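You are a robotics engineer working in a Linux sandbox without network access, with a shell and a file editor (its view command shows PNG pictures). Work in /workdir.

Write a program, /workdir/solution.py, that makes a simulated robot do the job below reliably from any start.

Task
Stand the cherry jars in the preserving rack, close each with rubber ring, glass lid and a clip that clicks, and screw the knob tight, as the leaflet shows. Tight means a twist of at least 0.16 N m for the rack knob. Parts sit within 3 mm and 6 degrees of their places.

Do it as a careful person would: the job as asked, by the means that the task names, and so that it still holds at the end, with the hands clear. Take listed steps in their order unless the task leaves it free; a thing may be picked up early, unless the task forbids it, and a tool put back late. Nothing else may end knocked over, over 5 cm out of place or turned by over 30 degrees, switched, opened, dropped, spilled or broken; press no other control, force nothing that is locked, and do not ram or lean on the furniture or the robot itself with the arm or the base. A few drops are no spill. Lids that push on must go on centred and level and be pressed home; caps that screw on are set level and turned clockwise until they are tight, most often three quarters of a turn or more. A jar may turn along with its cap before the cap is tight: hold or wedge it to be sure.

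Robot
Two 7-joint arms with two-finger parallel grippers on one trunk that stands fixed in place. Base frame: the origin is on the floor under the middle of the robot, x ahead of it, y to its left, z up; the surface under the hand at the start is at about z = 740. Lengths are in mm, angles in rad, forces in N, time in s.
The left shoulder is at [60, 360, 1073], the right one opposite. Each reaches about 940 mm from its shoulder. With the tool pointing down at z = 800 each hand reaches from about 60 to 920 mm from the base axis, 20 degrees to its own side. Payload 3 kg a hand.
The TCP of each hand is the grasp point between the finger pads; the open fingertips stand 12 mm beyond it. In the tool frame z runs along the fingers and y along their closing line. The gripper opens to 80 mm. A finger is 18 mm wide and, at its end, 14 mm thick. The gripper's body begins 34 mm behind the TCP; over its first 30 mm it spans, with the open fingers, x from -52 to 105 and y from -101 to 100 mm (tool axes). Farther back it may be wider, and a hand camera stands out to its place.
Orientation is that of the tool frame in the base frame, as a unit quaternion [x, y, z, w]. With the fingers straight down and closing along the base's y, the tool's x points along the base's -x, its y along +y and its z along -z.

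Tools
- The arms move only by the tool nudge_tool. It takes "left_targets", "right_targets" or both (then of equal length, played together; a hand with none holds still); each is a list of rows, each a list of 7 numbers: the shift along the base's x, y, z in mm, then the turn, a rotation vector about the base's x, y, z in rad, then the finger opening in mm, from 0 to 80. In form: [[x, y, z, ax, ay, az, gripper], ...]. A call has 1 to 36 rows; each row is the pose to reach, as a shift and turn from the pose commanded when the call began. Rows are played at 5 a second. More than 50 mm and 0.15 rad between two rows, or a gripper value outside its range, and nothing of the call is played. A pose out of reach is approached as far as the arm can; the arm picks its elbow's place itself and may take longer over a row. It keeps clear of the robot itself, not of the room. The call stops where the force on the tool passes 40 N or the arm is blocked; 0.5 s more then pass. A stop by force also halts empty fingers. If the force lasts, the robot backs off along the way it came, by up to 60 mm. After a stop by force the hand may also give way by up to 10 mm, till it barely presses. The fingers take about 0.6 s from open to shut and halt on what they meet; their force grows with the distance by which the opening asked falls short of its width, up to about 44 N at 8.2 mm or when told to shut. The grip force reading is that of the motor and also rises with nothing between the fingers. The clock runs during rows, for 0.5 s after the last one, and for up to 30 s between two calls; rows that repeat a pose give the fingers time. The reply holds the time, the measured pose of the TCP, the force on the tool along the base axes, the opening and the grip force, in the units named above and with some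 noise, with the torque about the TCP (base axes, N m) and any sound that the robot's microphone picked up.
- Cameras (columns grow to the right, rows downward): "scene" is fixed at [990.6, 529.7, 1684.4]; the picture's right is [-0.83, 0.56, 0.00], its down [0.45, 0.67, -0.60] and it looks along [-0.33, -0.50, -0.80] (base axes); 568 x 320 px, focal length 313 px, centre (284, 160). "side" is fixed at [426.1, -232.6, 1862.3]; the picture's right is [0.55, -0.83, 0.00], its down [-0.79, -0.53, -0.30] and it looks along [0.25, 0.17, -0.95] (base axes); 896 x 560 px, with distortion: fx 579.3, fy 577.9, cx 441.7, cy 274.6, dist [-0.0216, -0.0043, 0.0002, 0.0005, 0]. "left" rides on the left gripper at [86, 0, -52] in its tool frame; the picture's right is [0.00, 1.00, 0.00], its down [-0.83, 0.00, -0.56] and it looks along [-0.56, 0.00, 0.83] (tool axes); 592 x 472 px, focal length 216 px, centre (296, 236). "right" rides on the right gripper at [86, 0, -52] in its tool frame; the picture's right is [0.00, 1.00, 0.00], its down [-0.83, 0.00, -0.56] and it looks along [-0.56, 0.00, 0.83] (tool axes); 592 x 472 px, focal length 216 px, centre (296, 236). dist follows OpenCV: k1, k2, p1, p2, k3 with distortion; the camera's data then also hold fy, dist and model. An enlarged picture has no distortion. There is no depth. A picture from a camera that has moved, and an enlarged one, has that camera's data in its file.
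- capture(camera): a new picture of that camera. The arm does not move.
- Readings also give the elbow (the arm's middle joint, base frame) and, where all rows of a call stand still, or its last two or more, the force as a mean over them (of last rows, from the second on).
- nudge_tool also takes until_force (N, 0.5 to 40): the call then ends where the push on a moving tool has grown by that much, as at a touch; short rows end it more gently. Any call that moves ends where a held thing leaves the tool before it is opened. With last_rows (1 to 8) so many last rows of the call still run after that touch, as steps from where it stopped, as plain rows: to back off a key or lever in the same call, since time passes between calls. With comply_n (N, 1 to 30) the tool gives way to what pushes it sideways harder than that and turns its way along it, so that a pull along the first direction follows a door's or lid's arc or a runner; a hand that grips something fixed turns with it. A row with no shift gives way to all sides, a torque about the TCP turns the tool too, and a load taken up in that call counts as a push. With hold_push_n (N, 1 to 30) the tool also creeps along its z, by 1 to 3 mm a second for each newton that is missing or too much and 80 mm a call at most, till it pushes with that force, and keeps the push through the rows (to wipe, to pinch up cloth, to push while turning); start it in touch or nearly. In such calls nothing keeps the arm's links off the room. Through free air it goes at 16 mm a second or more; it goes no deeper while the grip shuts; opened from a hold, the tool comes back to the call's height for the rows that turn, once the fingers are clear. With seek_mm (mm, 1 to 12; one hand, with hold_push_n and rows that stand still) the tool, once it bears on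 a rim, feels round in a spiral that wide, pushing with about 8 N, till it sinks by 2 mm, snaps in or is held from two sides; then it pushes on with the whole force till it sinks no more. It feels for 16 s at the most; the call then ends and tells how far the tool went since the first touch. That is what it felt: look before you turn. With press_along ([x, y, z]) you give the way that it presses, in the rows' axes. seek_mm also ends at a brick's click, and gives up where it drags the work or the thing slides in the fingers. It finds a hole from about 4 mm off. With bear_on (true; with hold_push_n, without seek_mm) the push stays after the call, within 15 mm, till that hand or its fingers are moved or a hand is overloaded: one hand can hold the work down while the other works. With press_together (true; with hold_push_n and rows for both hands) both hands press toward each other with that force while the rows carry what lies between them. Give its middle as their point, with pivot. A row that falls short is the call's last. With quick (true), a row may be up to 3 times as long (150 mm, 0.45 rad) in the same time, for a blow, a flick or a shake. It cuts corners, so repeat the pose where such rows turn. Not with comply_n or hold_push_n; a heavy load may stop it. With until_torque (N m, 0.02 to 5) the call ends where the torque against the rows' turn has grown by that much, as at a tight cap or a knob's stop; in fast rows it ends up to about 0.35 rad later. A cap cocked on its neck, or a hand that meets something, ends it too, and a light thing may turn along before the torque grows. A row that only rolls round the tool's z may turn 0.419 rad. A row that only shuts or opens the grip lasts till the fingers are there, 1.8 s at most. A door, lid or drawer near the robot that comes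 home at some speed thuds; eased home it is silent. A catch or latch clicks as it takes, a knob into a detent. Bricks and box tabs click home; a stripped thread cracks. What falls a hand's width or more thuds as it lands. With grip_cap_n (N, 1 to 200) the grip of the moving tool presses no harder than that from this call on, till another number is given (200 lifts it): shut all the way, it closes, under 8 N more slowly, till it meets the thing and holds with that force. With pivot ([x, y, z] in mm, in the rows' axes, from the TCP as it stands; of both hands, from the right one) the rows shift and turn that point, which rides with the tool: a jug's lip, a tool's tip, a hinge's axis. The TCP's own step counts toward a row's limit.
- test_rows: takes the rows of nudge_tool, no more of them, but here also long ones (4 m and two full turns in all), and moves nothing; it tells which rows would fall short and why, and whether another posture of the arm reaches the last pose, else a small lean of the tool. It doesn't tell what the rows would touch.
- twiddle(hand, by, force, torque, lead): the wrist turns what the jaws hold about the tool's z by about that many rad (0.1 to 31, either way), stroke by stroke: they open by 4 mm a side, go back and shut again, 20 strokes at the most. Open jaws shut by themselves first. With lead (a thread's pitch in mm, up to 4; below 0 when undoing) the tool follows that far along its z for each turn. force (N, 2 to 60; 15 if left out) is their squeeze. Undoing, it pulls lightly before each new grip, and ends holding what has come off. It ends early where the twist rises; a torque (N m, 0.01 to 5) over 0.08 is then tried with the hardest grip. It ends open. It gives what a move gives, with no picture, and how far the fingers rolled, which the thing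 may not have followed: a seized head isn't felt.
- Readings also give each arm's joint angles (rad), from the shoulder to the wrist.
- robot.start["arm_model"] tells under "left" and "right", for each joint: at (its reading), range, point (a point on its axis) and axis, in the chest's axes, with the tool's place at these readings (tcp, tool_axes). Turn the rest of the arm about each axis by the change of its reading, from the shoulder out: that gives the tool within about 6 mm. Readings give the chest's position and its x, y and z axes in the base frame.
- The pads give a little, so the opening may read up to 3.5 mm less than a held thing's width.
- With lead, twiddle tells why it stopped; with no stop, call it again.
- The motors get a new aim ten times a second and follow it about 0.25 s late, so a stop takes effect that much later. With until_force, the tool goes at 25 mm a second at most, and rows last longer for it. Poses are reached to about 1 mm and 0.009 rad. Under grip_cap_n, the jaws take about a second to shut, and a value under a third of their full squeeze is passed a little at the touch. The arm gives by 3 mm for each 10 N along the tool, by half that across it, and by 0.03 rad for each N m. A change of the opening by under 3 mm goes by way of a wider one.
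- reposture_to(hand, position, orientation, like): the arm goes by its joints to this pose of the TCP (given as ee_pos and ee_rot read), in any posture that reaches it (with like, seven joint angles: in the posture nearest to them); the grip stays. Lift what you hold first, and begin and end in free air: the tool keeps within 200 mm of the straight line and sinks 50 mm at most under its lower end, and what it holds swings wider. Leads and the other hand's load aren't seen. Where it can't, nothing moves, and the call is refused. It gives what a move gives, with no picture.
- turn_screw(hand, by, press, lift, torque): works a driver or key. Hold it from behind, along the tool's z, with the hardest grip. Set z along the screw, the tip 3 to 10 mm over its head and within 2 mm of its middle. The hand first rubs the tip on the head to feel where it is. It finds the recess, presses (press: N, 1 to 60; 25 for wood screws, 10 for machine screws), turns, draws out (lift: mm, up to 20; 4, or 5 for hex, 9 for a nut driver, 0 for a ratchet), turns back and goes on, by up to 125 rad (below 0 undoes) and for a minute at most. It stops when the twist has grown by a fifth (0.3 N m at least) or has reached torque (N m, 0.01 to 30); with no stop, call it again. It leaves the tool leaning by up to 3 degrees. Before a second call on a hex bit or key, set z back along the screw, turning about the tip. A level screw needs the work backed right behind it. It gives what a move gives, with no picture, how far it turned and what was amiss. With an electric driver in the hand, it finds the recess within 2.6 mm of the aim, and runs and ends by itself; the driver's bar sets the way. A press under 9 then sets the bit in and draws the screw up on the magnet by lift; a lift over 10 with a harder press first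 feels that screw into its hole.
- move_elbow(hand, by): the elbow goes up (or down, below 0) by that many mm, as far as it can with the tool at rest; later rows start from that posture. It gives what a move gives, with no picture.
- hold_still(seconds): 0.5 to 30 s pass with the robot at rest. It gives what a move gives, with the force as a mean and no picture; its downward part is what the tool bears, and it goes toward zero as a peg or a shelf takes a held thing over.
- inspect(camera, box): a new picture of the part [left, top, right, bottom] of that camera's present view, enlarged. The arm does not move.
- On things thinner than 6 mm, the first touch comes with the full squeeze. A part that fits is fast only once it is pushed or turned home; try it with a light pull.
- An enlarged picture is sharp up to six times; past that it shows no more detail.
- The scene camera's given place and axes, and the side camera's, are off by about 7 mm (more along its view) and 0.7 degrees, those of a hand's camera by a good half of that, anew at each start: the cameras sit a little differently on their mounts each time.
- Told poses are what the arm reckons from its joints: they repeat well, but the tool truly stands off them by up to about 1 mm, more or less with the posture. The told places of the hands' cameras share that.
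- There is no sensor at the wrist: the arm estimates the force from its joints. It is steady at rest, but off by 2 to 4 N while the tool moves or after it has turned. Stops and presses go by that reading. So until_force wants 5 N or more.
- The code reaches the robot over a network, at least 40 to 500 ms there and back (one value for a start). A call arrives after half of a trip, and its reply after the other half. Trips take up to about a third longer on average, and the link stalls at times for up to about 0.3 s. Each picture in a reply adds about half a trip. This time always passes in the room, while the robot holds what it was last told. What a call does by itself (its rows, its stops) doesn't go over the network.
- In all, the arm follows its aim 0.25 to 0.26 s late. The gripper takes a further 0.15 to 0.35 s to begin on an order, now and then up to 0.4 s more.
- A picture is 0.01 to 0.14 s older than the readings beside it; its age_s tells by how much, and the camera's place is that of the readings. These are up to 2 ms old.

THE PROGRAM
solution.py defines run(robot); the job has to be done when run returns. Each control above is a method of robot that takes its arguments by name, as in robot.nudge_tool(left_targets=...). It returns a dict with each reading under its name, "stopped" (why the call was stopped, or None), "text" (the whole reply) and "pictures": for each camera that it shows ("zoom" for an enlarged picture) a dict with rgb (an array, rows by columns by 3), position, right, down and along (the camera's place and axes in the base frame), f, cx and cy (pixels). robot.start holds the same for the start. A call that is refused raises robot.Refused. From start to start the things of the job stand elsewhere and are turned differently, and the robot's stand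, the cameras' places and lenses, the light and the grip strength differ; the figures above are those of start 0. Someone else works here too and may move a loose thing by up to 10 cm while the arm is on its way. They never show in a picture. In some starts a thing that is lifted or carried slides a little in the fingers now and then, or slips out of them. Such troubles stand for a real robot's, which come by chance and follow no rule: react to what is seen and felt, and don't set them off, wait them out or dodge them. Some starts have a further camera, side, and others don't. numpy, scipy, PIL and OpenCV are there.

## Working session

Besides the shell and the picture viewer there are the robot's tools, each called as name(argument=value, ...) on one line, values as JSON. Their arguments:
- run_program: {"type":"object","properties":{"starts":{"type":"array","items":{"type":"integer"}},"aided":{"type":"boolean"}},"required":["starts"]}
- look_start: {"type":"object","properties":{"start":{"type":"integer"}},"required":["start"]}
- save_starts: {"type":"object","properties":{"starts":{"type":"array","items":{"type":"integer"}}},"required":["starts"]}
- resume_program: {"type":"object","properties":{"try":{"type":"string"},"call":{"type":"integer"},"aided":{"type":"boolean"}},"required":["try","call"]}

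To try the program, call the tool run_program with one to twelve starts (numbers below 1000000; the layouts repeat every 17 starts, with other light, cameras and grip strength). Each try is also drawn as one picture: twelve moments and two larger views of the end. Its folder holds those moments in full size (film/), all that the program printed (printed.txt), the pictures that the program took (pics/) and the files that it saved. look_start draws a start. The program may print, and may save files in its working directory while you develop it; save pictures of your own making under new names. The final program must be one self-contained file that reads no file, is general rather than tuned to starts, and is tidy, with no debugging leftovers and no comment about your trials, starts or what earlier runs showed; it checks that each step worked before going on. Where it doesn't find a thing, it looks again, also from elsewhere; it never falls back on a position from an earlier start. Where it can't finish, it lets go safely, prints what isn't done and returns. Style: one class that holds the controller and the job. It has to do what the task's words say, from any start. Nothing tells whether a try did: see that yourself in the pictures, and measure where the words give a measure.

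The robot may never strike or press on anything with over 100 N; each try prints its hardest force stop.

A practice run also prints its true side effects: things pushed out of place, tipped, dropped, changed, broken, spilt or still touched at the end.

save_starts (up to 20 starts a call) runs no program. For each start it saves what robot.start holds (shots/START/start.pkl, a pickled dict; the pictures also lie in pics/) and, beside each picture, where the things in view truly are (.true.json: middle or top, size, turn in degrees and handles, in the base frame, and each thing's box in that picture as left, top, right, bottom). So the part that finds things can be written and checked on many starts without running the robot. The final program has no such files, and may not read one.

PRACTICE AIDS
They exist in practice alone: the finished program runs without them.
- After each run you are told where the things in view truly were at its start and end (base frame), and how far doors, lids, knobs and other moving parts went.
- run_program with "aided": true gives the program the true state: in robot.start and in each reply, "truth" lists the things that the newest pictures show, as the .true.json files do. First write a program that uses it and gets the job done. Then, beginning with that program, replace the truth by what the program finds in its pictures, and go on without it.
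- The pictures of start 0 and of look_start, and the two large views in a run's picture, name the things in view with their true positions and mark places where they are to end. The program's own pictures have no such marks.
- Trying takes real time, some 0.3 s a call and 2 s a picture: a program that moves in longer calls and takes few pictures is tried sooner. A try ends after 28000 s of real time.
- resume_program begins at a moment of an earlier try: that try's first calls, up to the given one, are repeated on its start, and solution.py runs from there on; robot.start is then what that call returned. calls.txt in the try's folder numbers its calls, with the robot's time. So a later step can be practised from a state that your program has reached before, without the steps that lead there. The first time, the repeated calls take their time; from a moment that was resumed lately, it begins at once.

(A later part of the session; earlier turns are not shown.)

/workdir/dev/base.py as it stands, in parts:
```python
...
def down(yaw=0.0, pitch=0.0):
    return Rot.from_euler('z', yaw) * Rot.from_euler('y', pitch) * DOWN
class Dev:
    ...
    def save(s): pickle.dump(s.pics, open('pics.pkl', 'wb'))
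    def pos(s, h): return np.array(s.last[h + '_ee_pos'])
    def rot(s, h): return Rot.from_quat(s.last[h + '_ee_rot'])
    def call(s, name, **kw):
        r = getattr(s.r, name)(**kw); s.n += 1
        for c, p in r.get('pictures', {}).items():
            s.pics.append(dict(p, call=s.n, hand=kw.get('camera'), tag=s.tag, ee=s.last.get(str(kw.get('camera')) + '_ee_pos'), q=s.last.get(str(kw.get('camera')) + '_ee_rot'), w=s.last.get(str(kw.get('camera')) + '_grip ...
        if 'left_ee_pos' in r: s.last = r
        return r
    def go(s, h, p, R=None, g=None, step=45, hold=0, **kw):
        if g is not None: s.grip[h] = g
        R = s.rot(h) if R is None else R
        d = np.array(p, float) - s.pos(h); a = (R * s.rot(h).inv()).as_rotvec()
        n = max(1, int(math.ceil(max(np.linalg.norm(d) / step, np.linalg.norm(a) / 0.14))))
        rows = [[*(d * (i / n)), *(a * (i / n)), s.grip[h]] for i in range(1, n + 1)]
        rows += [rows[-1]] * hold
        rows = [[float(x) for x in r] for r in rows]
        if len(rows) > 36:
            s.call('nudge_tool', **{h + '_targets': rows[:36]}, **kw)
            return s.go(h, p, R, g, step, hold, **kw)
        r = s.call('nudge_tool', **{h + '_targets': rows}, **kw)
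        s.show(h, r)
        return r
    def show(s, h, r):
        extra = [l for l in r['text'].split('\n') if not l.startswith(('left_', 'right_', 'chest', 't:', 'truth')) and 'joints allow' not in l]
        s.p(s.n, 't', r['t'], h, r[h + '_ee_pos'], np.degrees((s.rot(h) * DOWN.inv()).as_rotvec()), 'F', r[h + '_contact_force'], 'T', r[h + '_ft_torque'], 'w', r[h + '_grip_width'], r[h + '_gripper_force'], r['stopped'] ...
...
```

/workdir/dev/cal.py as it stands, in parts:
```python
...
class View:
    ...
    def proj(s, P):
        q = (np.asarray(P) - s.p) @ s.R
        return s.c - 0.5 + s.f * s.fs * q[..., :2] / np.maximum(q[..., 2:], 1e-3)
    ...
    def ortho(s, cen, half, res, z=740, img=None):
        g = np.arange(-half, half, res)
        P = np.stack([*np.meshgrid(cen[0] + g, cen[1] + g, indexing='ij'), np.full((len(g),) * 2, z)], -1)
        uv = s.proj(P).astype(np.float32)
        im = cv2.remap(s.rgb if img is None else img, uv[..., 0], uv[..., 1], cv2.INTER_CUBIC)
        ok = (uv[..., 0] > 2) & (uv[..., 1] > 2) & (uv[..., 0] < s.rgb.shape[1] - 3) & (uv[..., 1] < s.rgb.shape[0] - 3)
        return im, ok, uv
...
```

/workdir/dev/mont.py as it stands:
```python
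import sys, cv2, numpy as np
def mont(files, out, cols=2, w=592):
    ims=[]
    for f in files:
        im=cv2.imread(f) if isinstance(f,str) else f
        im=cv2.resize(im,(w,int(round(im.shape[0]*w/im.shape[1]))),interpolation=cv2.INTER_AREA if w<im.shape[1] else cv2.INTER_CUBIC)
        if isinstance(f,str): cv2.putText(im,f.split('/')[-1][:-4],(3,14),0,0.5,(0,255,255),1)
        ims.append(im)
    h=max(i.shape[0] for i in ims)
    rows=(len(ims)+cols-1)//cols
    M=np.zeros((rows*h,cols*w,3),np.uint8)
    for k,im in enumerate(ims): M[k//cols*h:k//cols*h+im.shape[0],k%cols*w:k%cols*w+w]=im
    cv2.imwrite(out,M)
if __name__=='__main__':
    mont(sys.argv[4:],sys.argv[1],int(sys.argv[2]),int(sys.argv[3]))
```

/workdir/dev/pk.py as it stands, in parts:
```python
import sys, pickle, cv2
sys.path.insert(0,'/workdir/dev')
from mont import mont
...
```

View /tmp/a.png

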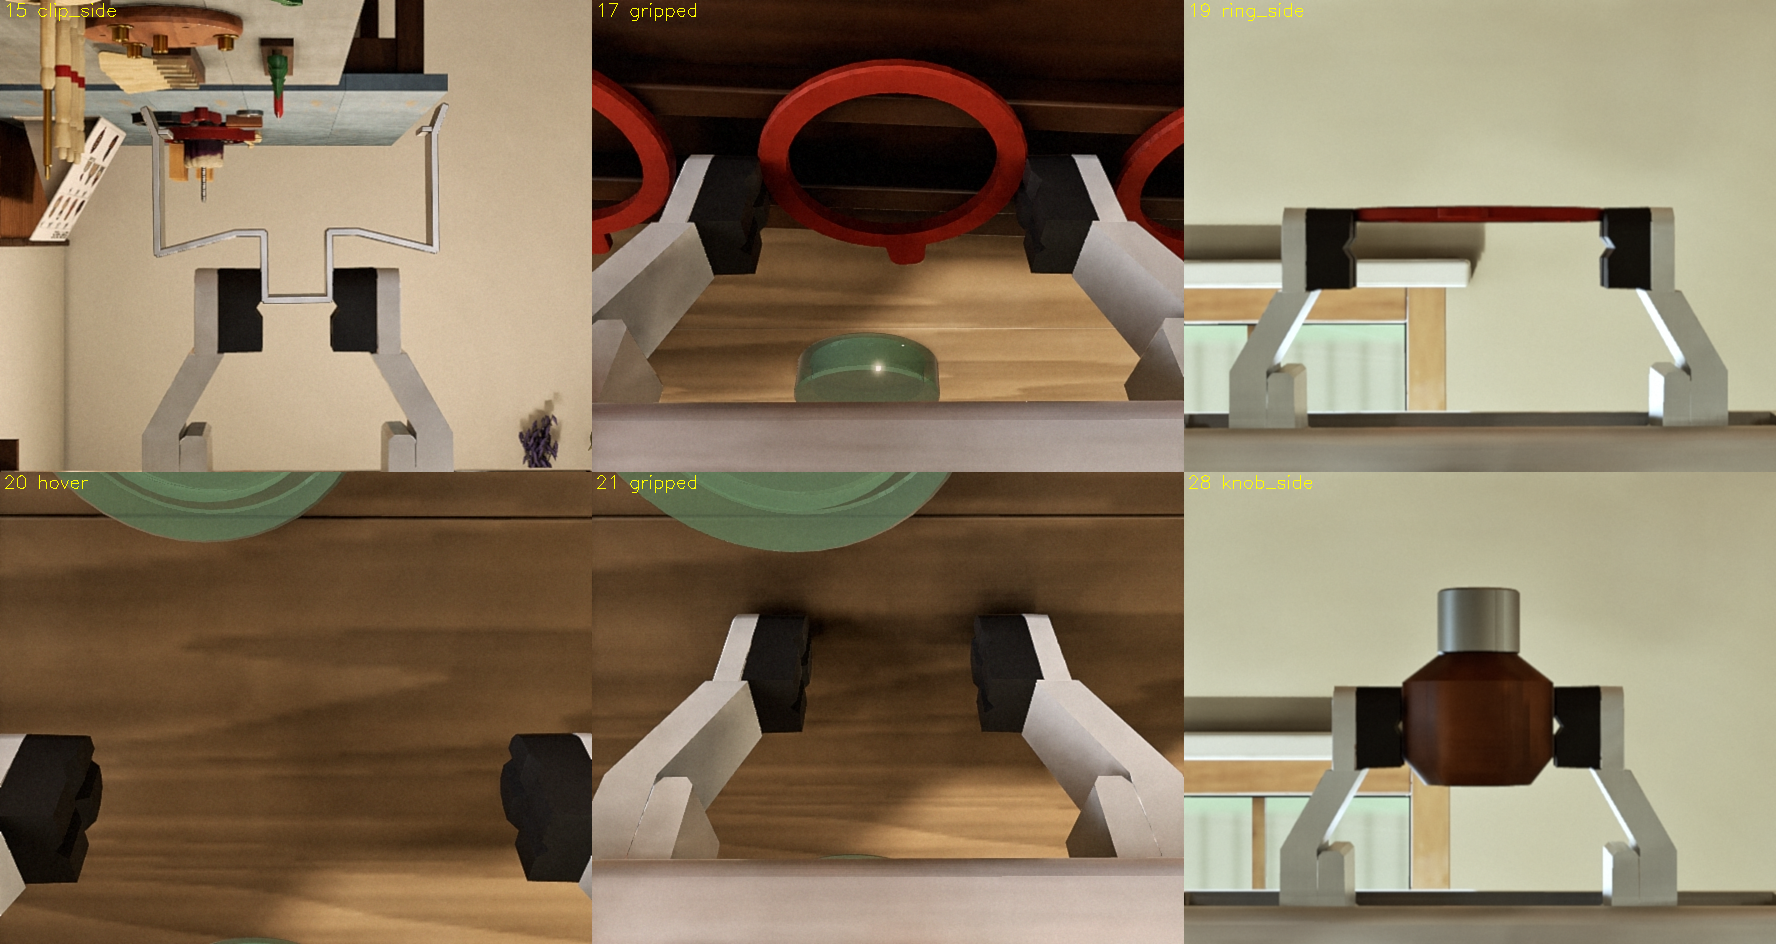

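View /tmp/b.png

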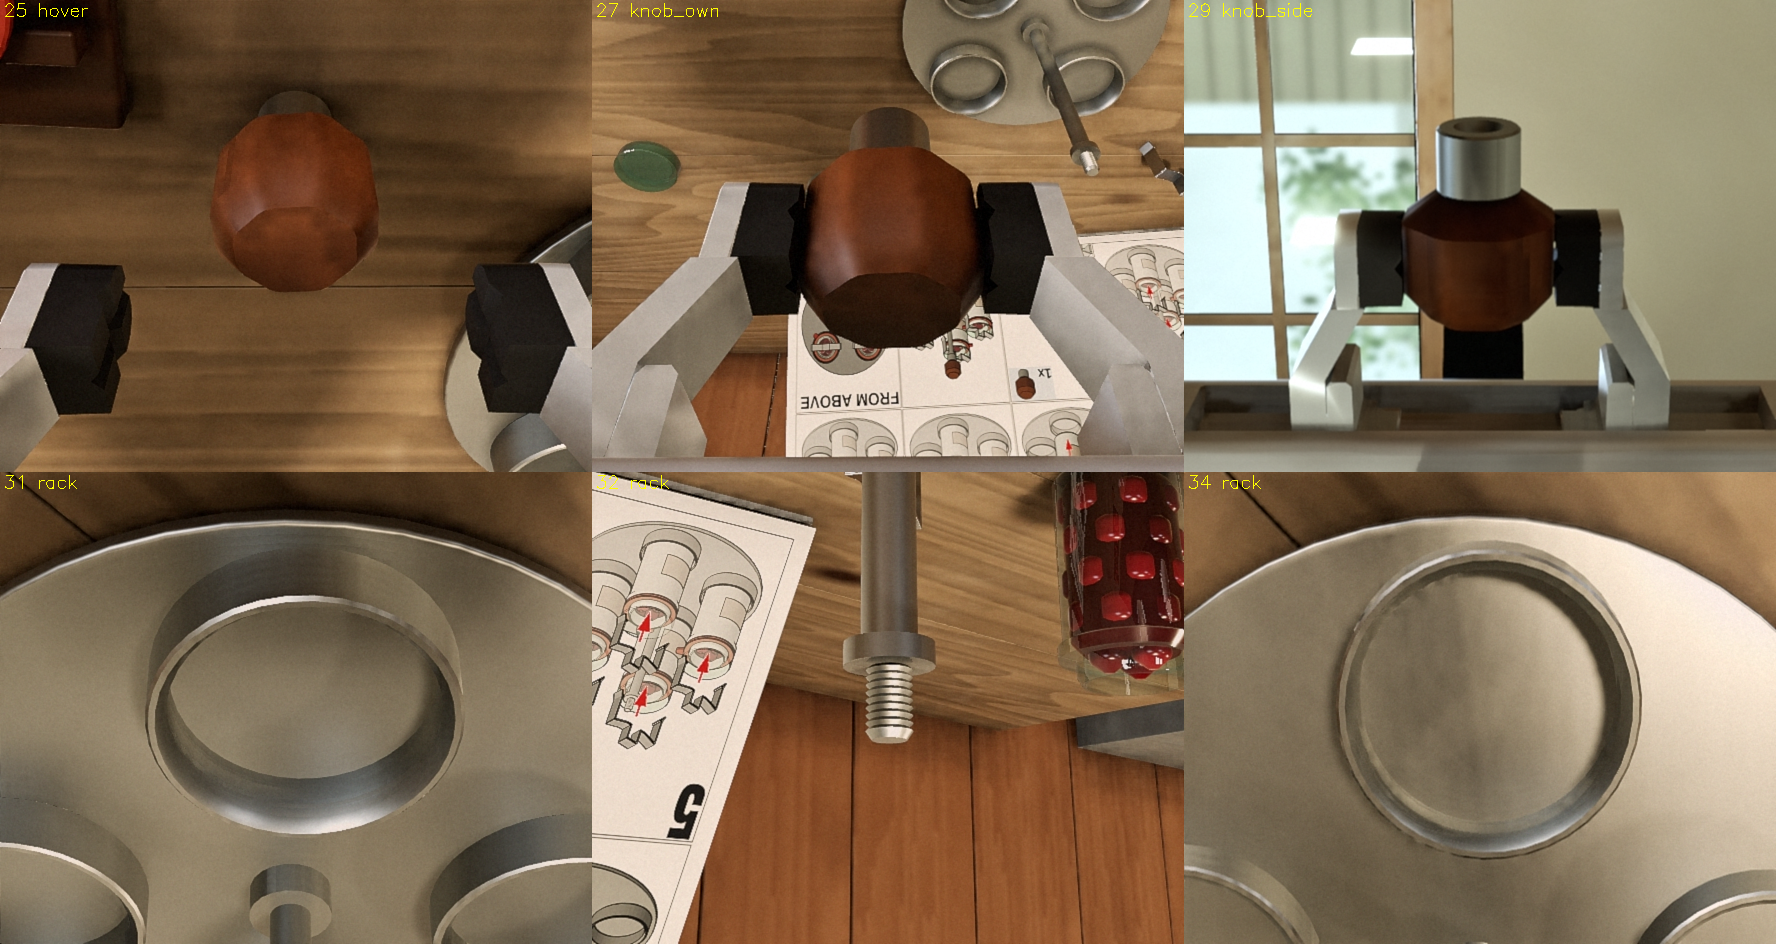

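```bash
cd /workdir; cat > dev/e4.py <<'EOF'
def run(robot):
    d = Dev(robot)
    def test(h, pts):
        rows = []
        for p, R in pts:
            rows.append([*(np.array(p) - d.pos(h)), *(R * d.rot(h).inv()).as_rotvec(), 80])
        r = d.call('test_rows', **{h + '_targets': [[float(x) for x in q] for q in rows]})
        return r
    r = test('left', [([338, 315, 950], down()), ([338, 315, 798], down())])
    d.p({k: v for k, v in r.items()})
    for dist in (250, 280, 310, 340, 770, 790, 800, 810):
        for hd in (-0.7, 0, 0.4):
            for dy in (0, -1.5, 1.5):
                x, y = 60 + dist * math.cos(hd), 360 + dist * math.sin(hd)
                r = test('left', [([x, y, 1000], down(hd + dy)), ([x, y, 870], down(hd + dy)), ([x, y, 754], down(hd + dy))])
                d.p(dist, hd, dy, r['text'].replace('\n', ' | ')[:260])
    d.go('left', [500, 450, 1080])
    d.go('right', [697, 10, 950], down(), 40)
    d.go('right', [697, 10, 870], down(), 40, hold=2)
    d.go('right', [697, 10, 870], down(), 0, hold=6, grip_cap_n=40)
    d.show('right', d.call('hold_still', seconds=1))
    d.go('right', [697, 10, 880], down(), step=3, hold=3, until_force=25)
    d.show('right', d.call('hold_still', seconds=1))
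    d.go('right', [712, -90, 880], down(0.7), step=10, hold=3, until_force=25)
    d.go('right', [712, -90, 870], down(0.7), step=3, hold=3, until_force=25)
    d.go('right', d.pos('right'), None, 40, hold=4)
    d.go('right', [712, -90, 1000], down(0.7))
    d.tag = 'leaflet'
    for p, R in (([650, -100, 1150], down(0, 0)), ([800, -330, 1000], down(1.0, -0.3))):
        d.go('right', p, R, hold=2)
        d.call('capture', camera='right')
    d.save()
EOF
cat dev/base.py dev/e4.py > solution.py
```

```text
(no output)
```

run_program(starts=[0])

```text
start 0: the program ran to its end; ended at 39 s after 88 calls; force stops 0; side effects: none; picture: runs/006_start0/film.png
truly, at the start (base frame, mm): preserving rack middle [697.0, 10.0, 813.0], turned -91.0 degrees; small cherry jar middle [534.0, 75.0, 780.0], turned -2.0 degrees; rubber jar ring middle [554.0, -222.0, 757.0], turned -13.0 degrees; glass jar lid middle [883.0, -150.0, 746.0], turned -10.0 degrees; small cherry jar middle [774.0, 397.0, 780.0], turned 148.0 degrees; rubber jar ring middle [550.0, -296.0, 757.0], turned 7.0 degrees; glass jar lid middle [666.0, -482.0, 746.0], turned -80.0 degrees; small cherry jar middle [627.0, 491.0, 780.0], turned 169.0 degrees; rubber jar ring middle [545.0, -371.0, 757.0], turned 2.0 degrees; glass jar lid middle [846.0, -319.0, 746.0], turned 149.0 degrees; small cherry jar middle [817.0, 266.0, 780.0], turned 169.0 degrees; rubber jar ring middle [541.0, -447.0, 757.0], turned -18.0 degrees; glass jar lid middle [688.0, -305.0, 746.0], turned -59.0 degrees; spring clip middle [529.0, -57.0, 761.0], turned 132.0 degrees; spring clip middle [713.0, 189.0, 761.0], turned -170.0 degrees; spring clip middle [841.0, 158.0, 761.0], turned -120.0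 degrees
truly, at the end (base frame, mm): preserving rack middle [713.0, -89.0, 813.0], turned -51.0 degrees; small cherry jar middle [534.0, 75.0, 780.0], turned -2.0 degrees; rubber jar ring middle [554.0, -222.0, 757.0], turned -13.0 degrees; glass jar lid middle [883.0, -150.0, 746.0], turned -10.0 degrees; small cherry jar middle [774.0, 397.0, 780.0], turned 148.0 degrees; rubber jar ring middle [550.0, -296.0, 757.0], turned 7.0 degrees; glass jar lid middle [666.0, -482.0, 746.0], turned -80.0 degrees; small cherry jar middle [627.0, 491.0, 780.0], turned 169.0 degrees; rubber jar ring middle [545.0, -371.0, 757.0], turned 2.0 degrees; glass jar lid middle [846.0, -319.0, 746.0], turned 149.0 degrees; small cherry jar middle [817.0, 266.0, 780.0], turned 169.0 degrees; rubber jar ring middle [541.0, -447.0, 757.0], turned -18.0 degrees; glass jar lid middle [688.0, -305.0, 746.0], turned -59.0 degrees; spring clip middle [529.0, -57.0, 761.0], turned 132.0 degrees; spring clip middle [713.0, 189.0, 761.0], turned -170.0 degrees; spring clip middle [841.0, 158.0, 761.0], turned -120.0 degrees
```

```bash
cd /workdir; head -1 runs/006_start0/log.txt | cut -c1-600; sed -n 2,73p runs/006_start0/log.txt | sed -e 's/hand out of reach//g' | awk 'length($0)>0' | cut -c1-230 | awk '{k=$4$5$6$7$8; if (k!=prev || NR==1) print; prev=k}' | head -24; tail -14 runs/006_start0/log.txt | cut -c1-170
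```

```text
{'stopped': None, 'text': 'every row is in reach', 'every row is in reach': '', 'pictures': {}}
250 -0.7 0 left hand would fall short: row 2, 3 (row 2: joint 2, 4 at its end (1 is at the shoulder); short by 44.0 mm and 0.0 rad; another posture of the arm reaches the last pose)
280 -0.7 0 every row is in reach
770 -0.7 0 left hand would fall short: row 1, 2, 3 (row 1: the arm would meet the other arm; short by 48.0 mm and 0.087 rad; no clear posture reaches the last pose from here; it does with the tool turned by [0.017, -0.262, 0.0] ra
770 0 0 every row is in reach
790 -0.7 0 left hand would fall short: row 1, 2, 3 (row 1: the arm would meet the other arm; short by 75.0 mm and 0.14 rad; no clear posture reaches the last pose from here; it does with the tool turned by [-0.175, -0.192, 0.0] ra
790 0 0 every row is in reach
800 -0.7 0 left hand would fall short: row 1, 2, 3 (row 1: the arm would meet the other arm; short by 79.0 mm and 0.122 rad; no clear posture reaches the last pose from here; it does with the tool turned by [0.052, -0.524, 0.0] ra
810 0.4 1.5 left hand would fall short: row 1, 2, 3 (row 1: the arm is stretched; short by 20.0 mm and 0.07 rad; no clear posture reaches the last pose from here; it does
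74 t 12.1 left [499.3, 450.3, 1080.1] [-0.11  0.    0.  ] F [-0.4, -0.8, 1.3] T [0.04, 0.07, -0.27] w 80.1 0.0 None [] []
75 t 13.9 right [696.9, 9.4, 950.2] [-0.23  0.11 -0.11] F [0.0, -1.0, -0.4] T [0.03, 0.0, -0.14] w 39.9 0.0 None [] []
76 t 15.4 right [697.3, 10.5, 869.1] [0. 0. 0.] F [-0.9, -0.9, -0.1] T [-0.27, -0.11, 0.16] w 39.9 0.2 None [] []
77 t 17.4 right [696.4, 9.9, 870.3] [ 0.23 -0.11  0.  ] F [-0.5, 0.6, -0.4] T [-0.28, -0.01, 0.12] w 15.7 44.2 None [] []
78 t 19.1 right [696.4, 9.9, 870.3] [ 0.23 -0.11  0.  ] F [-0.2, 1.0, -0.4] T [-0.33, 0.01, 0.07] w 15.7 43.6 None [] []
79 t 21.1 right [697.6, 9.5, 879.9] [ 0.23 -0.11  0.  ] F [-0.2, -1.0, -13.0] T [0.37, 0.01, -0.09] w 15.7 44.2 None [] []
80 t 22.8 right [697.5, 9.3, 879.3] [ 0.23 -0.11  0.  ] F [-0.9, 0.4, -12.5] T [0.19, -0.12, -0.01] w 15.7 43.9 None [] []
81 t 28.0 right [712.0, -89.4, 880.2] [-0.23  0.23 39.99] F [0.4, -0.7, -13.5] T [-0.11, 0.04, 0.14] w 15.7 43.6 None [] []
82 t 30.1 right [712.3, -90.2, 870.5] [ 0.12 -0.12 40.49] F [0.1, 0.9, -10.7] T [-0.07, 0.06, -0.03] w 15.7 43.9 None [] []
83 t 32.1 right [712.3, -90.2, 870.4] [ 0.12  0.   40.49] F [0.8, 1.6, 1.9] T [0.02, 0.06, -0.05] w 39.5 0.0 None [] []
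84 t 33.4 right [711.6, -90.7, 999.5] [-0.23 -0.23 39.88] F [-0.6, -0.2, 0.3] T [0.24, -0.07, -0.16] w 39.5 0.0 None [] []
85 t 35.4 right [650.1, -99.6, 1150.3] [-0.11  0.11  0.11] F [0.0, -0.8, 1.9] T [0.18, -0.06, -0.18] w 39.5 0.1 None [] []
87 t 38.3 right [799.6, -329.9, 1000.2] [  8.75 -15.83  56.72] F [0.3, 1.3, 1.1] T [0.07, 0.01, -0.02] w 39.5 0.1 None [] []
```

```bash
cd /workdir; cat > dev/geo.py <<'EOF'
import numpy as np, cv2, pickle, sys, json
from scipy.spatial.transform import Rotation as Rot
from scipy.optimize import least_squares
from scipy.ndimage import gaussian_filter1d
sys.path.insert(0,'/workdir/dev')
from cal import View
from mont import mont
np.set_printoptions(suppress=True, precision=2, linewidth=200)
MOUNT_P = np.array([86.8, 0, -51.8]); MOUNT_R = np.array([[0, 1, 0], [-0.8264, 0, -0.5631], [-0.5631, 0, 0.8264]]).T
def seg(a, b, n=20):
    t = np.linspace(0, 1, n)[:, None]; a = np.array(a, float); b = np.array(b, float)
    return a + t * (b - a), np.tile((b - a) / np.linalg.norm(b - a), (n, 1))
def circ(c, r, a0=0, a1=2 * np.pi, n=80):
    t = np.linspace(a0, a1, n, endpoint=False)
    return np.array(c) + r * np.stack([np.cos(t), np.sin(t), 0 * t], 1), np.stack([-np.sin(t), np.cos(t), 0 * t], 1)
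def cat(parts): return np.concatenate([p[0] for p in parts]), np.concatenate([p[1] for p in parts])
def edges(v, P, T, rng, sig=1.0):
    uv = v.proj(P); t = v.proj(P + 0.1 * T) - uv; t /= np.linalg.norm(t, axis=1)[:, None]; n = np.stack([-t[:, 1], t[:, 0]], 1)
    s = np.arange(-rng - 3, rng + 3.01, 0.25)
    im = v.rgb.astype(np.float32)
    prof = 0
    for k in (-2, -1, 0, 1, 2):
        q = (uv[:, None] + s[None, :, None] * n[:, None] + k * t[:, None]).astype(np.float32)
        prof = prof + cv2.remap(im, q[..., 0], q[..., 1], cv2.INTER_CUBIC, borderMode=cv2.BORDER_REPLICATE) / 5
    g = np.linalg.norm(gaussian_filter1d(prof, sig * 4, axis=1, order=1), axis=2) * 4
    g = g[:, 12:-12]; s = s[12:-12]
    k = (g * np.exp(-0.5 * (s / rng) ** 2)).argmax(1)
    ok = (uv > 3).all(1) & (uv < np.array(v.rgb.shape[1::-1]) - 3).all(1) & (k > 0) & (k < len(s) - 1) & (g[np.arange(len(k)), k] > 1)
    return uv + s[k, None] * n, n, ok
def fit(fn, x0, rngs=(10, 5, 3, 2), pri=0.01):
    """fn(x) -> [(view, P, T)]"""
    x = np.array(x0, float)
    for rng in rngs:
        E = [edges(v, P, T, rng) for v, P, T in fn(x)]
        def res(y): return np.concatenate([((v.proj(P) - e) * n).sum(1)[ok] for (v, P, T), (e, n, ok) in zip(fn(y), E)] + [(y - x0) * pri])
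        r = least_squares(res, x, loss='cauchy', f_scale=max(0.4, rng / 5), x_scale=1, diff_step=None); x = r.x
    e = res(x); return x, np.median(abs(e))
def draw(v, P, k=1, im=None):
    im = cv2.resize(cv2.cvtColor(v.rgb, cv2.COLOR_RGB2BGR), None, fx=k, fy=k, interpolation=cv2.INTER_CUBIC) if im is None else im
    for u in (v.proj(P) + .5) * k - .5:
        if abs(u).max() < 5000: cv2.circle(im, (int(round(u[0])), int(round(u[1]))), 1, (0, 255, 0), -1)
    return im
def toolview(p, m):
    v = View(p); v.R = MOUNT_R @ Rot.from_rotvec(np.array(m[3:6]) * 1e-3).as_matrix(); v.p = MOUNT_P + MOUNT_R @ np.array(m[:3]); return v
EOF
cat > dev/m1.py <<'EOF'
from geo import *
pics = pickle.load(open('/workdir/runs/005_start0/pics.pkl', 'rb'))
print([p['w'] for p in pics[:6]])
rots = {'left': [-2.15, -2.2, 2.17], 'right': [1.04, 2.62, -.23]}
def fn(x):
    xf, t, zt, th, xt = x[6:11]
    out = []
    for p in pics[:6]:
        m = np.r_[x[:3] if p['hand'] == 'left' else x[3:6], rots[p['hand']]]
        v = toolview(p, m); parts = []
        for s in (-1, 1):
            y = lambda d: s * (p['w'] / 2 + d)
            parts += [seg([xf, y(t), 8], [xf, y(t), zt + 1]), seg([xt, y(3), 12], [xt, y(t + 3), 12]), seg([-xf, y(2.5), zt], [-xf, y(t - 1.5), zt]), seg([xf, y(t + 1), zt], [xf, y(th - 1), zt], 8), seg([xf, y(th), 7], [xf, y(th), zt + 1])]
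        out.append((v, *cat(parts)))
    return out
x, e = fit(fn, np.array([1.4, 1.3, -2.3, -.45, 3.3, -5.5, 8.8, 8.8, -5.5, 14, 7]), (25, 15, 8, 4, 3, 2), pri=np.r_[[0.01] * 10, 100])
print(x, e)
mont([draw(v, P) for v, P, T in fn(x)], '/tmp/a.png', 3, 500)
EOF
cd dev; python3 m1.py
```

```text
[80.1, 39.9, 0.0, 80.1, 39.9, 0.0]
[ 1.27  1.93  0.92 -0.83  4.28 -1.14  8.29  8.07 -4.14 12.92  7.  ] 0.25872942632131896
```

View /tmp/a.png

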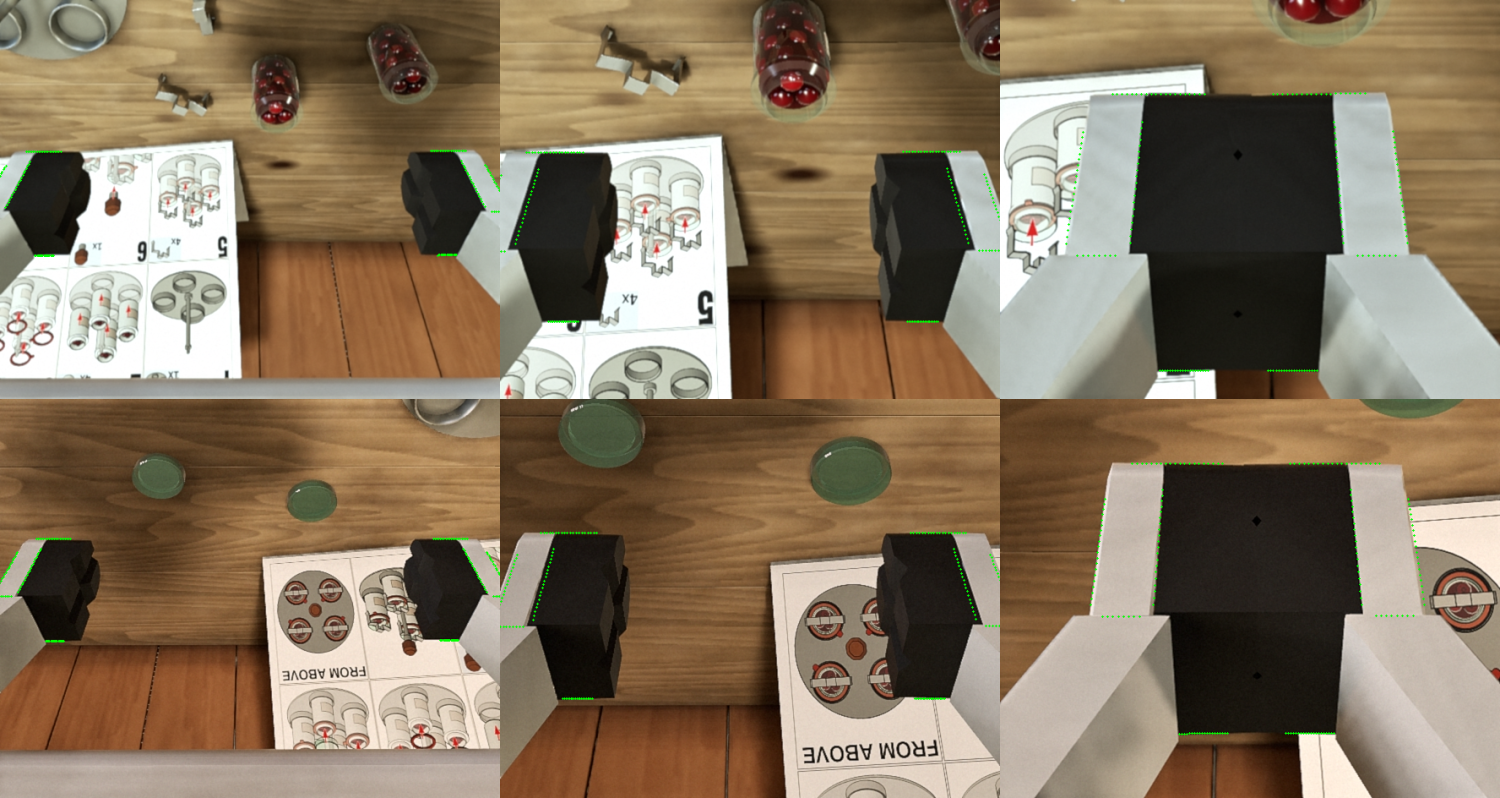

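```bash
cd /workdir/dev; sed -i "s|y = lambda d: s \* (p\['w'\] / 2 + d)|y = lambda d: s * ((p['w'] or x[11 + (p['hand'] == 'left')]) / 2 + d)|; s|14, 7\])|14, 7, -2, -2])|; s|\[0.01\] \* 10, 100\]|[0.01] * 10, 100, .01, .01]|" m1.py; sed -i 's|np.array(\[1.4, 1.3, -2.3, -.45, 3.3, -5.5, 8.8, 8.8, -5.5|np.array([1.4, 1.3, -2.3, -.45, 3.3, -5.5, 8.8, 9.5, -5.5|' m1.py; python3 m1.py
```

```text
[80.1, 39.9, 0.0, 80.1, 39.9, 0.0]
[ 1.32  0.92 -2.52 -0.86  3.34 -4.67  8.56  9.63 -4.84 14.65  7.   -2.61 -2.59] 0.25040589271816044
```

View /tmp/a.png

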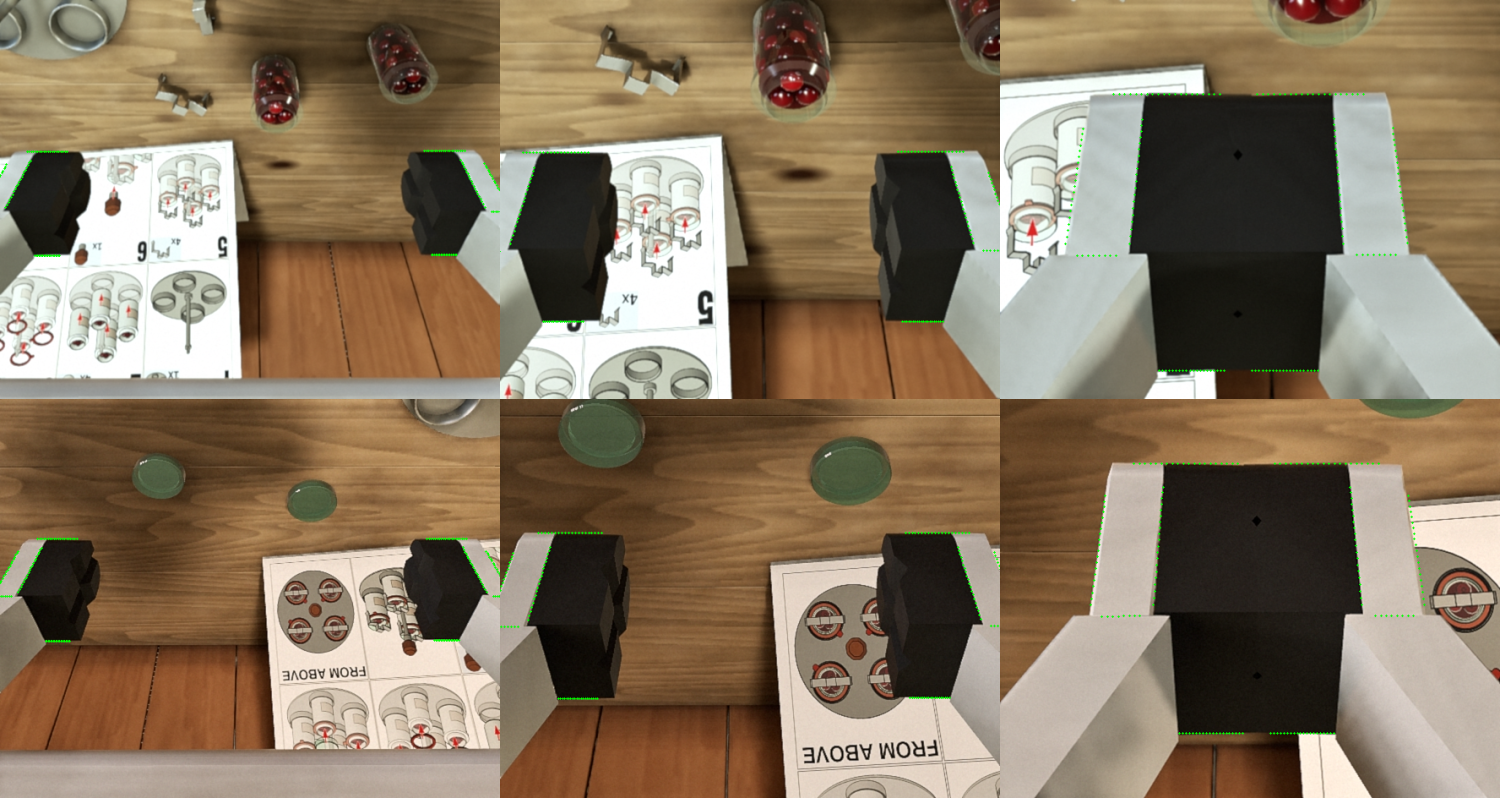

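```bash
cd /workdir/dev; cat >> geo.py <<'EOF'
M0 = {'left': np.array([1.32, .92, -2.52, -2.15, -2.2, 2.17]), 'right': np.array([-.86, 3.34, -4.67, 1.04, 2.62, -.23])}
def arc(v, c, r, part='all', half=1.4, n=60):
    a = np.arctan2(v.p[1] - c[1], v.p[0] - c[0])
    if part == 'all': return circ(c, r, n=n + 30)
    if part == 'far': a += np.pi
    return circ(c, r, a - half, a + half, n // 2)
def sides(v, c, r, z0, z1, n=15):
    d = v.p[:2] - c[:2]; a = np.arctan2(d[1], d[0]); b = np.arccos(r / np.linalg.norm(d))
    return [seg([c[0] + r * np.cos(a + s * b), c[1] + r * np.sin(a + s * b), z0], [c[0] + r * np.cos(a + s * b), c[1] + r * np.sin(a + s * b), z1], n) for s in (-1, 1)]
EOF
cat > m2.py <<'EOF'
from geo import *
pics = pickle.load(open('/workdir/runs/005_start0/pics.pkl', 'rb'))
V = {i: View(pics[i], M0['right']) for i in range(30, 39)}
names = 'yaw a ro ri hz rb zp zs rc zc rt zt'.split()
def fn(x):
    yaw, a, ro, ri, hz, rb, zp, zs, rc, zc, rt, zt = x[9:]
    out = []
    for i, v in V.items():
        k = (i - 30) // 3; c = np.array([697, 10, 740]) + x[3 * k:3 * k + 3]; Z = lambda z: np.array([0, 0, z])
        parts = []
        if (i - 30) % 3 < 2:
            parts += [arc(v, c + Z(zp), 99.5, 'far'), arc(v, c + Z(0), 100, 'near', 1.0)]
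            for j in range(4):
                t = yaw / 100 + np.pi / 4 + j * np.pi / 2; s = c + a * np.array([np.cos(t), np.sin(t), 0])
                parts += [arc(v, s + Z(hz), ro), arc(v, s + Z(hz), ri), arc(v, s + Z(zs), rb, 'far', 1.0)]
        else:
            parts += [arc(v, c + Z(zc), rc, 'near'), arc(v, c + Z(zt), rt)]
        out.append((v, *cat(parts)))
    return out
x0 = np.r_[np.zeros(9), -1.7, 68, 29.5, 28.3, 18, 26, 4, 4, 8, 133, 3, 147]
x, e = fit(fn, x0, (14, 10, 6, 4, 3, 2, 2))
print(x[:9], dict(zip(names, x[9:].round(2).tolist())), e)
mont([draw(v, P) for v, P, T in fn(x)][:6], '/tmp/a.png', 3, 592)
EOF
python3 m2.py
```

```text
[ 1.34  0.36  3.07  1.77 -0.27  3.14  1.47 -0.17  3.37] {'yaw': -2.59, 'a': 64.91, 'ro': 29.42, 'ri': 29.42, 'hz': 12.86, 'rb': 26.27, 'zp': -0.32, 'zs': 0.61, 'rc': 9.16, 'zc': 131.81, 'rt': 3.44, 'zt': 141.94} 0.4811799503181001
```

View /tmp/a.png

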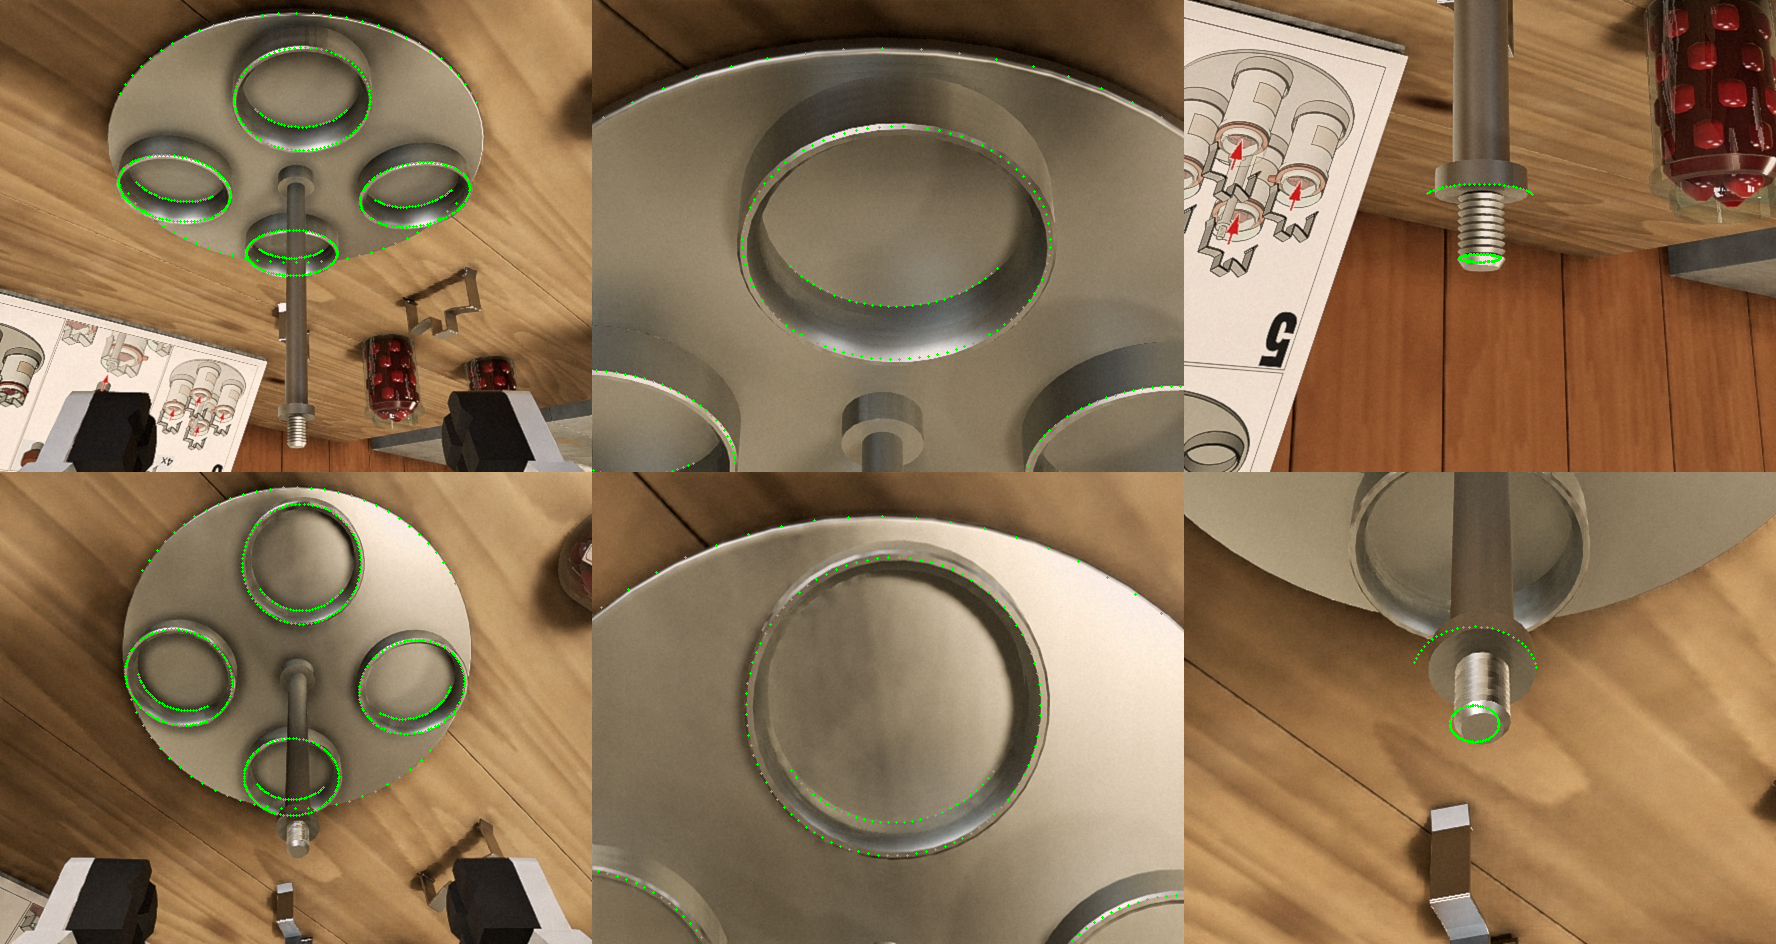

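```bash
cd /workdir/dev; sed -i 's/-1.7, 68, 29.5, 28.3, 18, 26, 4, 4, 8, 133, 3, 147\]/-2.6, 65, 30.4, 29, 16.3, 26.5, 3.5, 4, 8, 134.5, 3, 146]/; s/np.zeros(9), /[1.4,0.1,0]*3, /; s/(14, 10, 6, 4, 3, 2, 2)/(4, 3, 2, 2)/; s/parts += \[arc(v, c + Z(zp), 99.5, .far.), arc(v, c + Z(0), 100, .near., 1.0)\]/parts += [arc(v, c + Z(zp), 99.7, "far")]/; s/^x, e = fit(fn, x0, (4, 3, 2, 2))/x, e = fit(fn, x0, (4, 3, 2, 2), pri=np.r_[[.01]*16, 100, [.01]*4])/' m2.py; python3 m2.py
cat > m3.py <<'EOF'
from geo import *
pics = pickle.load(open('/workdir/runs/005_start0/pics.pkl', 'rb'))
def rect(i, c, half, z0, z1, k, ex=None, zref=0):
    v = View(pics[i], M0[pics[i]['hand']]); c = np.array(c, float)
    d = v.p - c; d[2] = 0; d /= np.linalg.norm(d); e = np.array([-d[1], d[0], 0])
    a, z = np.meshgrid(np.arange(-half, half, 1 / k), np.arange(z1, z0, -1 / k))
    uv = v.proj(c + a[..., None] * e + z[..., None] * np.array([0, 0, 1])).astype(np.float32)
    im = cv2.cvtColor(cv2.remap(v.rgb, uv[..., 0], uv[..., 1], cv2.INTER_CUBIC), cv2.COLOR_RGB2BGR)
    im = (255 * (im / 255.) ** .7).astype(np.uint8); o = im.copy()
    for t in range(-60, 200, 5):
        cv2.line(o, (int((t + half) * k), 0), (int((t + half) * k), 2000), (255, 0, 0), 1); cv2.line(o, (0, int((z1 - t) * k)), (2000, int((z1 - t) * k)), (255, 0, 0), 1)
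    im = cv2.addWeighted(im, .75, o, .25, 0)
    for t in range(-60, 200, 5):
        cv2.putText(im, str(t), (0, int((z1 - t) * k)), 0, .4, (0, 0, 255)); cv2.putText(im, str(t), (int((t + half) * k), 12), 0, .35, (0, 0, 255))
    return im
A = rect(10, [560, 100, 1030 - 58], 35, -5, 90, 10); B = rect(15, [560, 100, 1030 - 47], 36, -5, 48, 10); C = rect(28, [560, -100, 1030 - 33], 20, -3, 47, 8); D = rect(32, [698.4, 10.2, 740], 12, 122, 152, 13)
M = np.zeros((950, 1430, 3), np.uint8); M[:, :700] = A; M[:530, 705:1425] = B; M[540:940, 705:1025] = C; M[540:540 + D.shape[0], 1040:1040 + D.shape[1]] = D
cv2.imwrite('/tmp/b.png', M)
EOF
python3 m3.py
```

```text
[ 1.04  0.19 -0.06  1.34  0.37 -0.82  0.9  -0.13 -0.6 ] {'yaw': -2.5, 'a': 65.25, 'ro': 30.03, 'ri': 28.71, 'hz': 16.79, 'rb': 26.5, 'zp': 3.45, 'zs': 4.0, 'rc': 8.28, 'zc': 134.81, 'rt': 3.15, 'zt': 146.71} 0.3490912381276325
```

View /tmp/b.png

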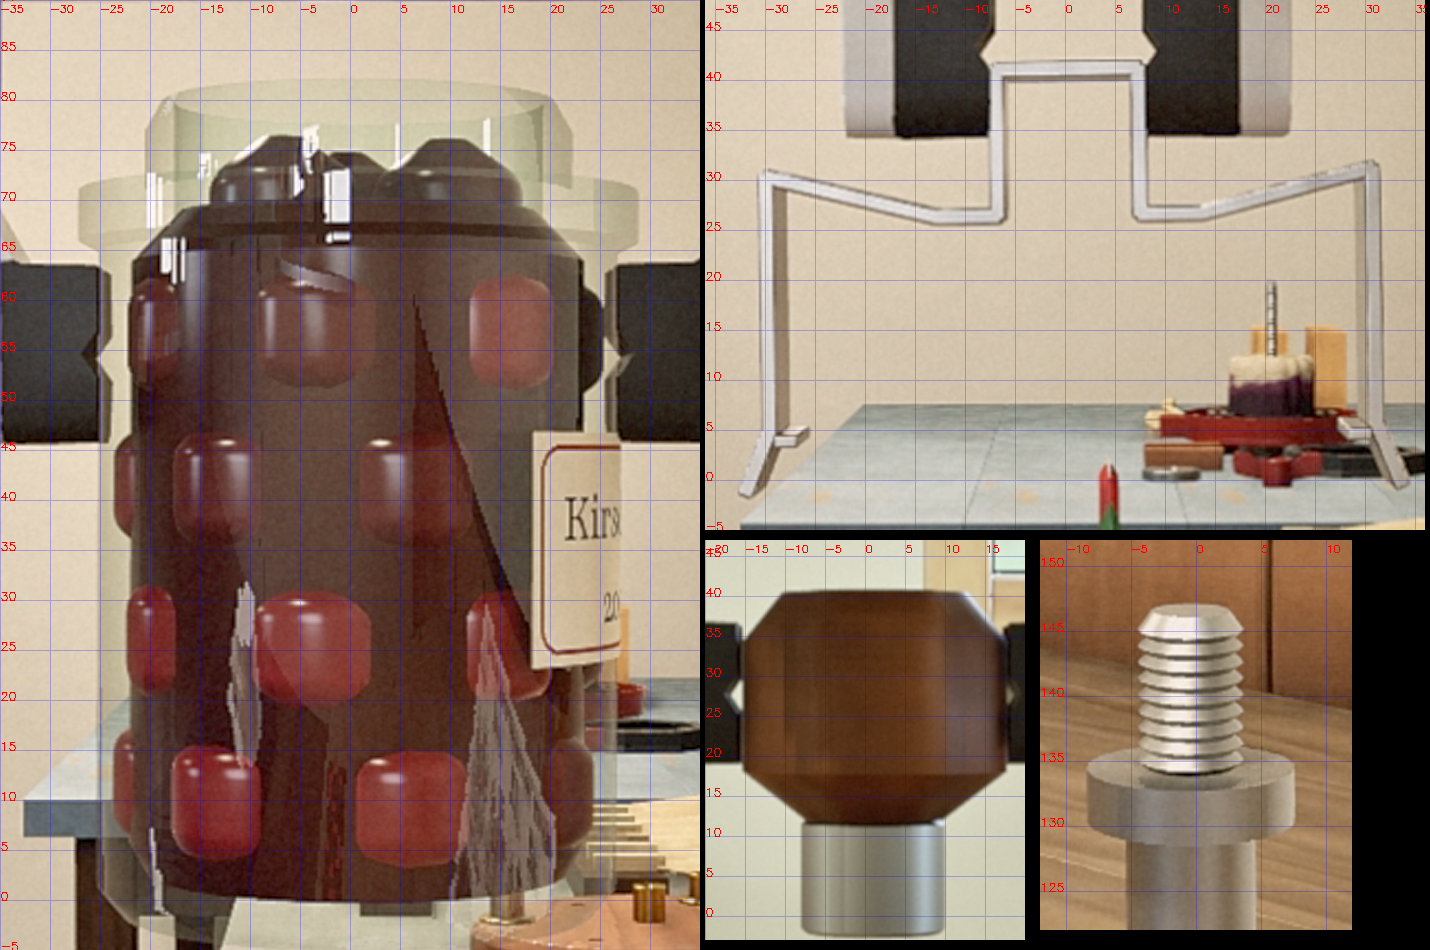

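```bash
cd /workdir/dev; cat > m4.py <<'EOF'
from geo import *
pics = pickle.load(open('/workdir/runs/005_start0/pics.pkl', 'rb'))
def load(f, h):
    p = json.load(open(f + '.json')); p['rgb'] = cv2.cvtColor(cv2.imread(f + '.png'), cv2.COLOR_BGR2RGB); return View(p, M0[h])
Z = lambda z: np.array([0, 0, z])
v1 = View(pics[16], M0['right'])
def fn(x):
    c = x[:3]
    return [(v1, *cat([arc(v1, c, 27, 'far'), arc(v1, c, x[3], 'near'), arc(v1, c - Z(3), 27, 'near'), arc(v1, c - Z(3), x[3], 'far')]))]
x, e = fit(fn, np.array([545.5, -296.5, 759, 22]), (15, 10, 5, 3, 2)); print('ring', x, e); A = draw(v1, fn(x)[0][1])
v2 = load('/workdir/runs/003_start0/pics/020_zoom', 'right')
def fn(x):
    c = x[:3]; rt, ri, zi = x[3:]
    return [(v2, *cat([arc(v2, c, 28, 'near'), arc(v2, c + Z(11), 28, 'far'), arc(v2, c + Z(11), 28, 'near'), arc(v2, c + Z(12), rt, 'near'), arc(v2, c, ri, 'near'), arc(v2, c + Z(zi), ri, 'far'), *sides(v2, c, 28, 1, 10)]))]
x, e = fit(fn, np.array([688, -305, 740, 27, 23, 9]), (12, 8, 5, 3, 2)); print('lid', x, e); B = draw(v2, fn(x)[0][1])
v3 = load('/workdir/runs/003_start0/pics/017_zoom', 'right')
im, ok, uv = v3.ortho([546, -222], 60, 0.2, 756); C = cv2.cvtColor((255 * (im / 255.) ** .5).astype(np.uint8), cv2.COLOR_RGB2BGR)
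for t in range(0, 600, 50): cv2.line(C, (t, 0), (t, 600), (255, 0, 0), 1); cv2.line(C, (0, t), (600, t), (255, 0, 0), 1)
mont([A, B, C[60:540]], '/tmp/a.png', 3, 592)
P = pickle.load(open('/workdir/runs/006_start0/pics.pkl', 'rb'))
mont([cv2.cvtColor(p['rgb'], cv2.COLOR_RGB2BGR) for p in P], '/tmp/b.png', 2, 888)
EOF
python3 m4.py
```

```text
ring [ 543.55 -296.33  760.69   21.52] 0.2315416191927401
lid [ 688.49 -305.26  739.54   29.09   23.38    6.22] 0.345304162809608
```

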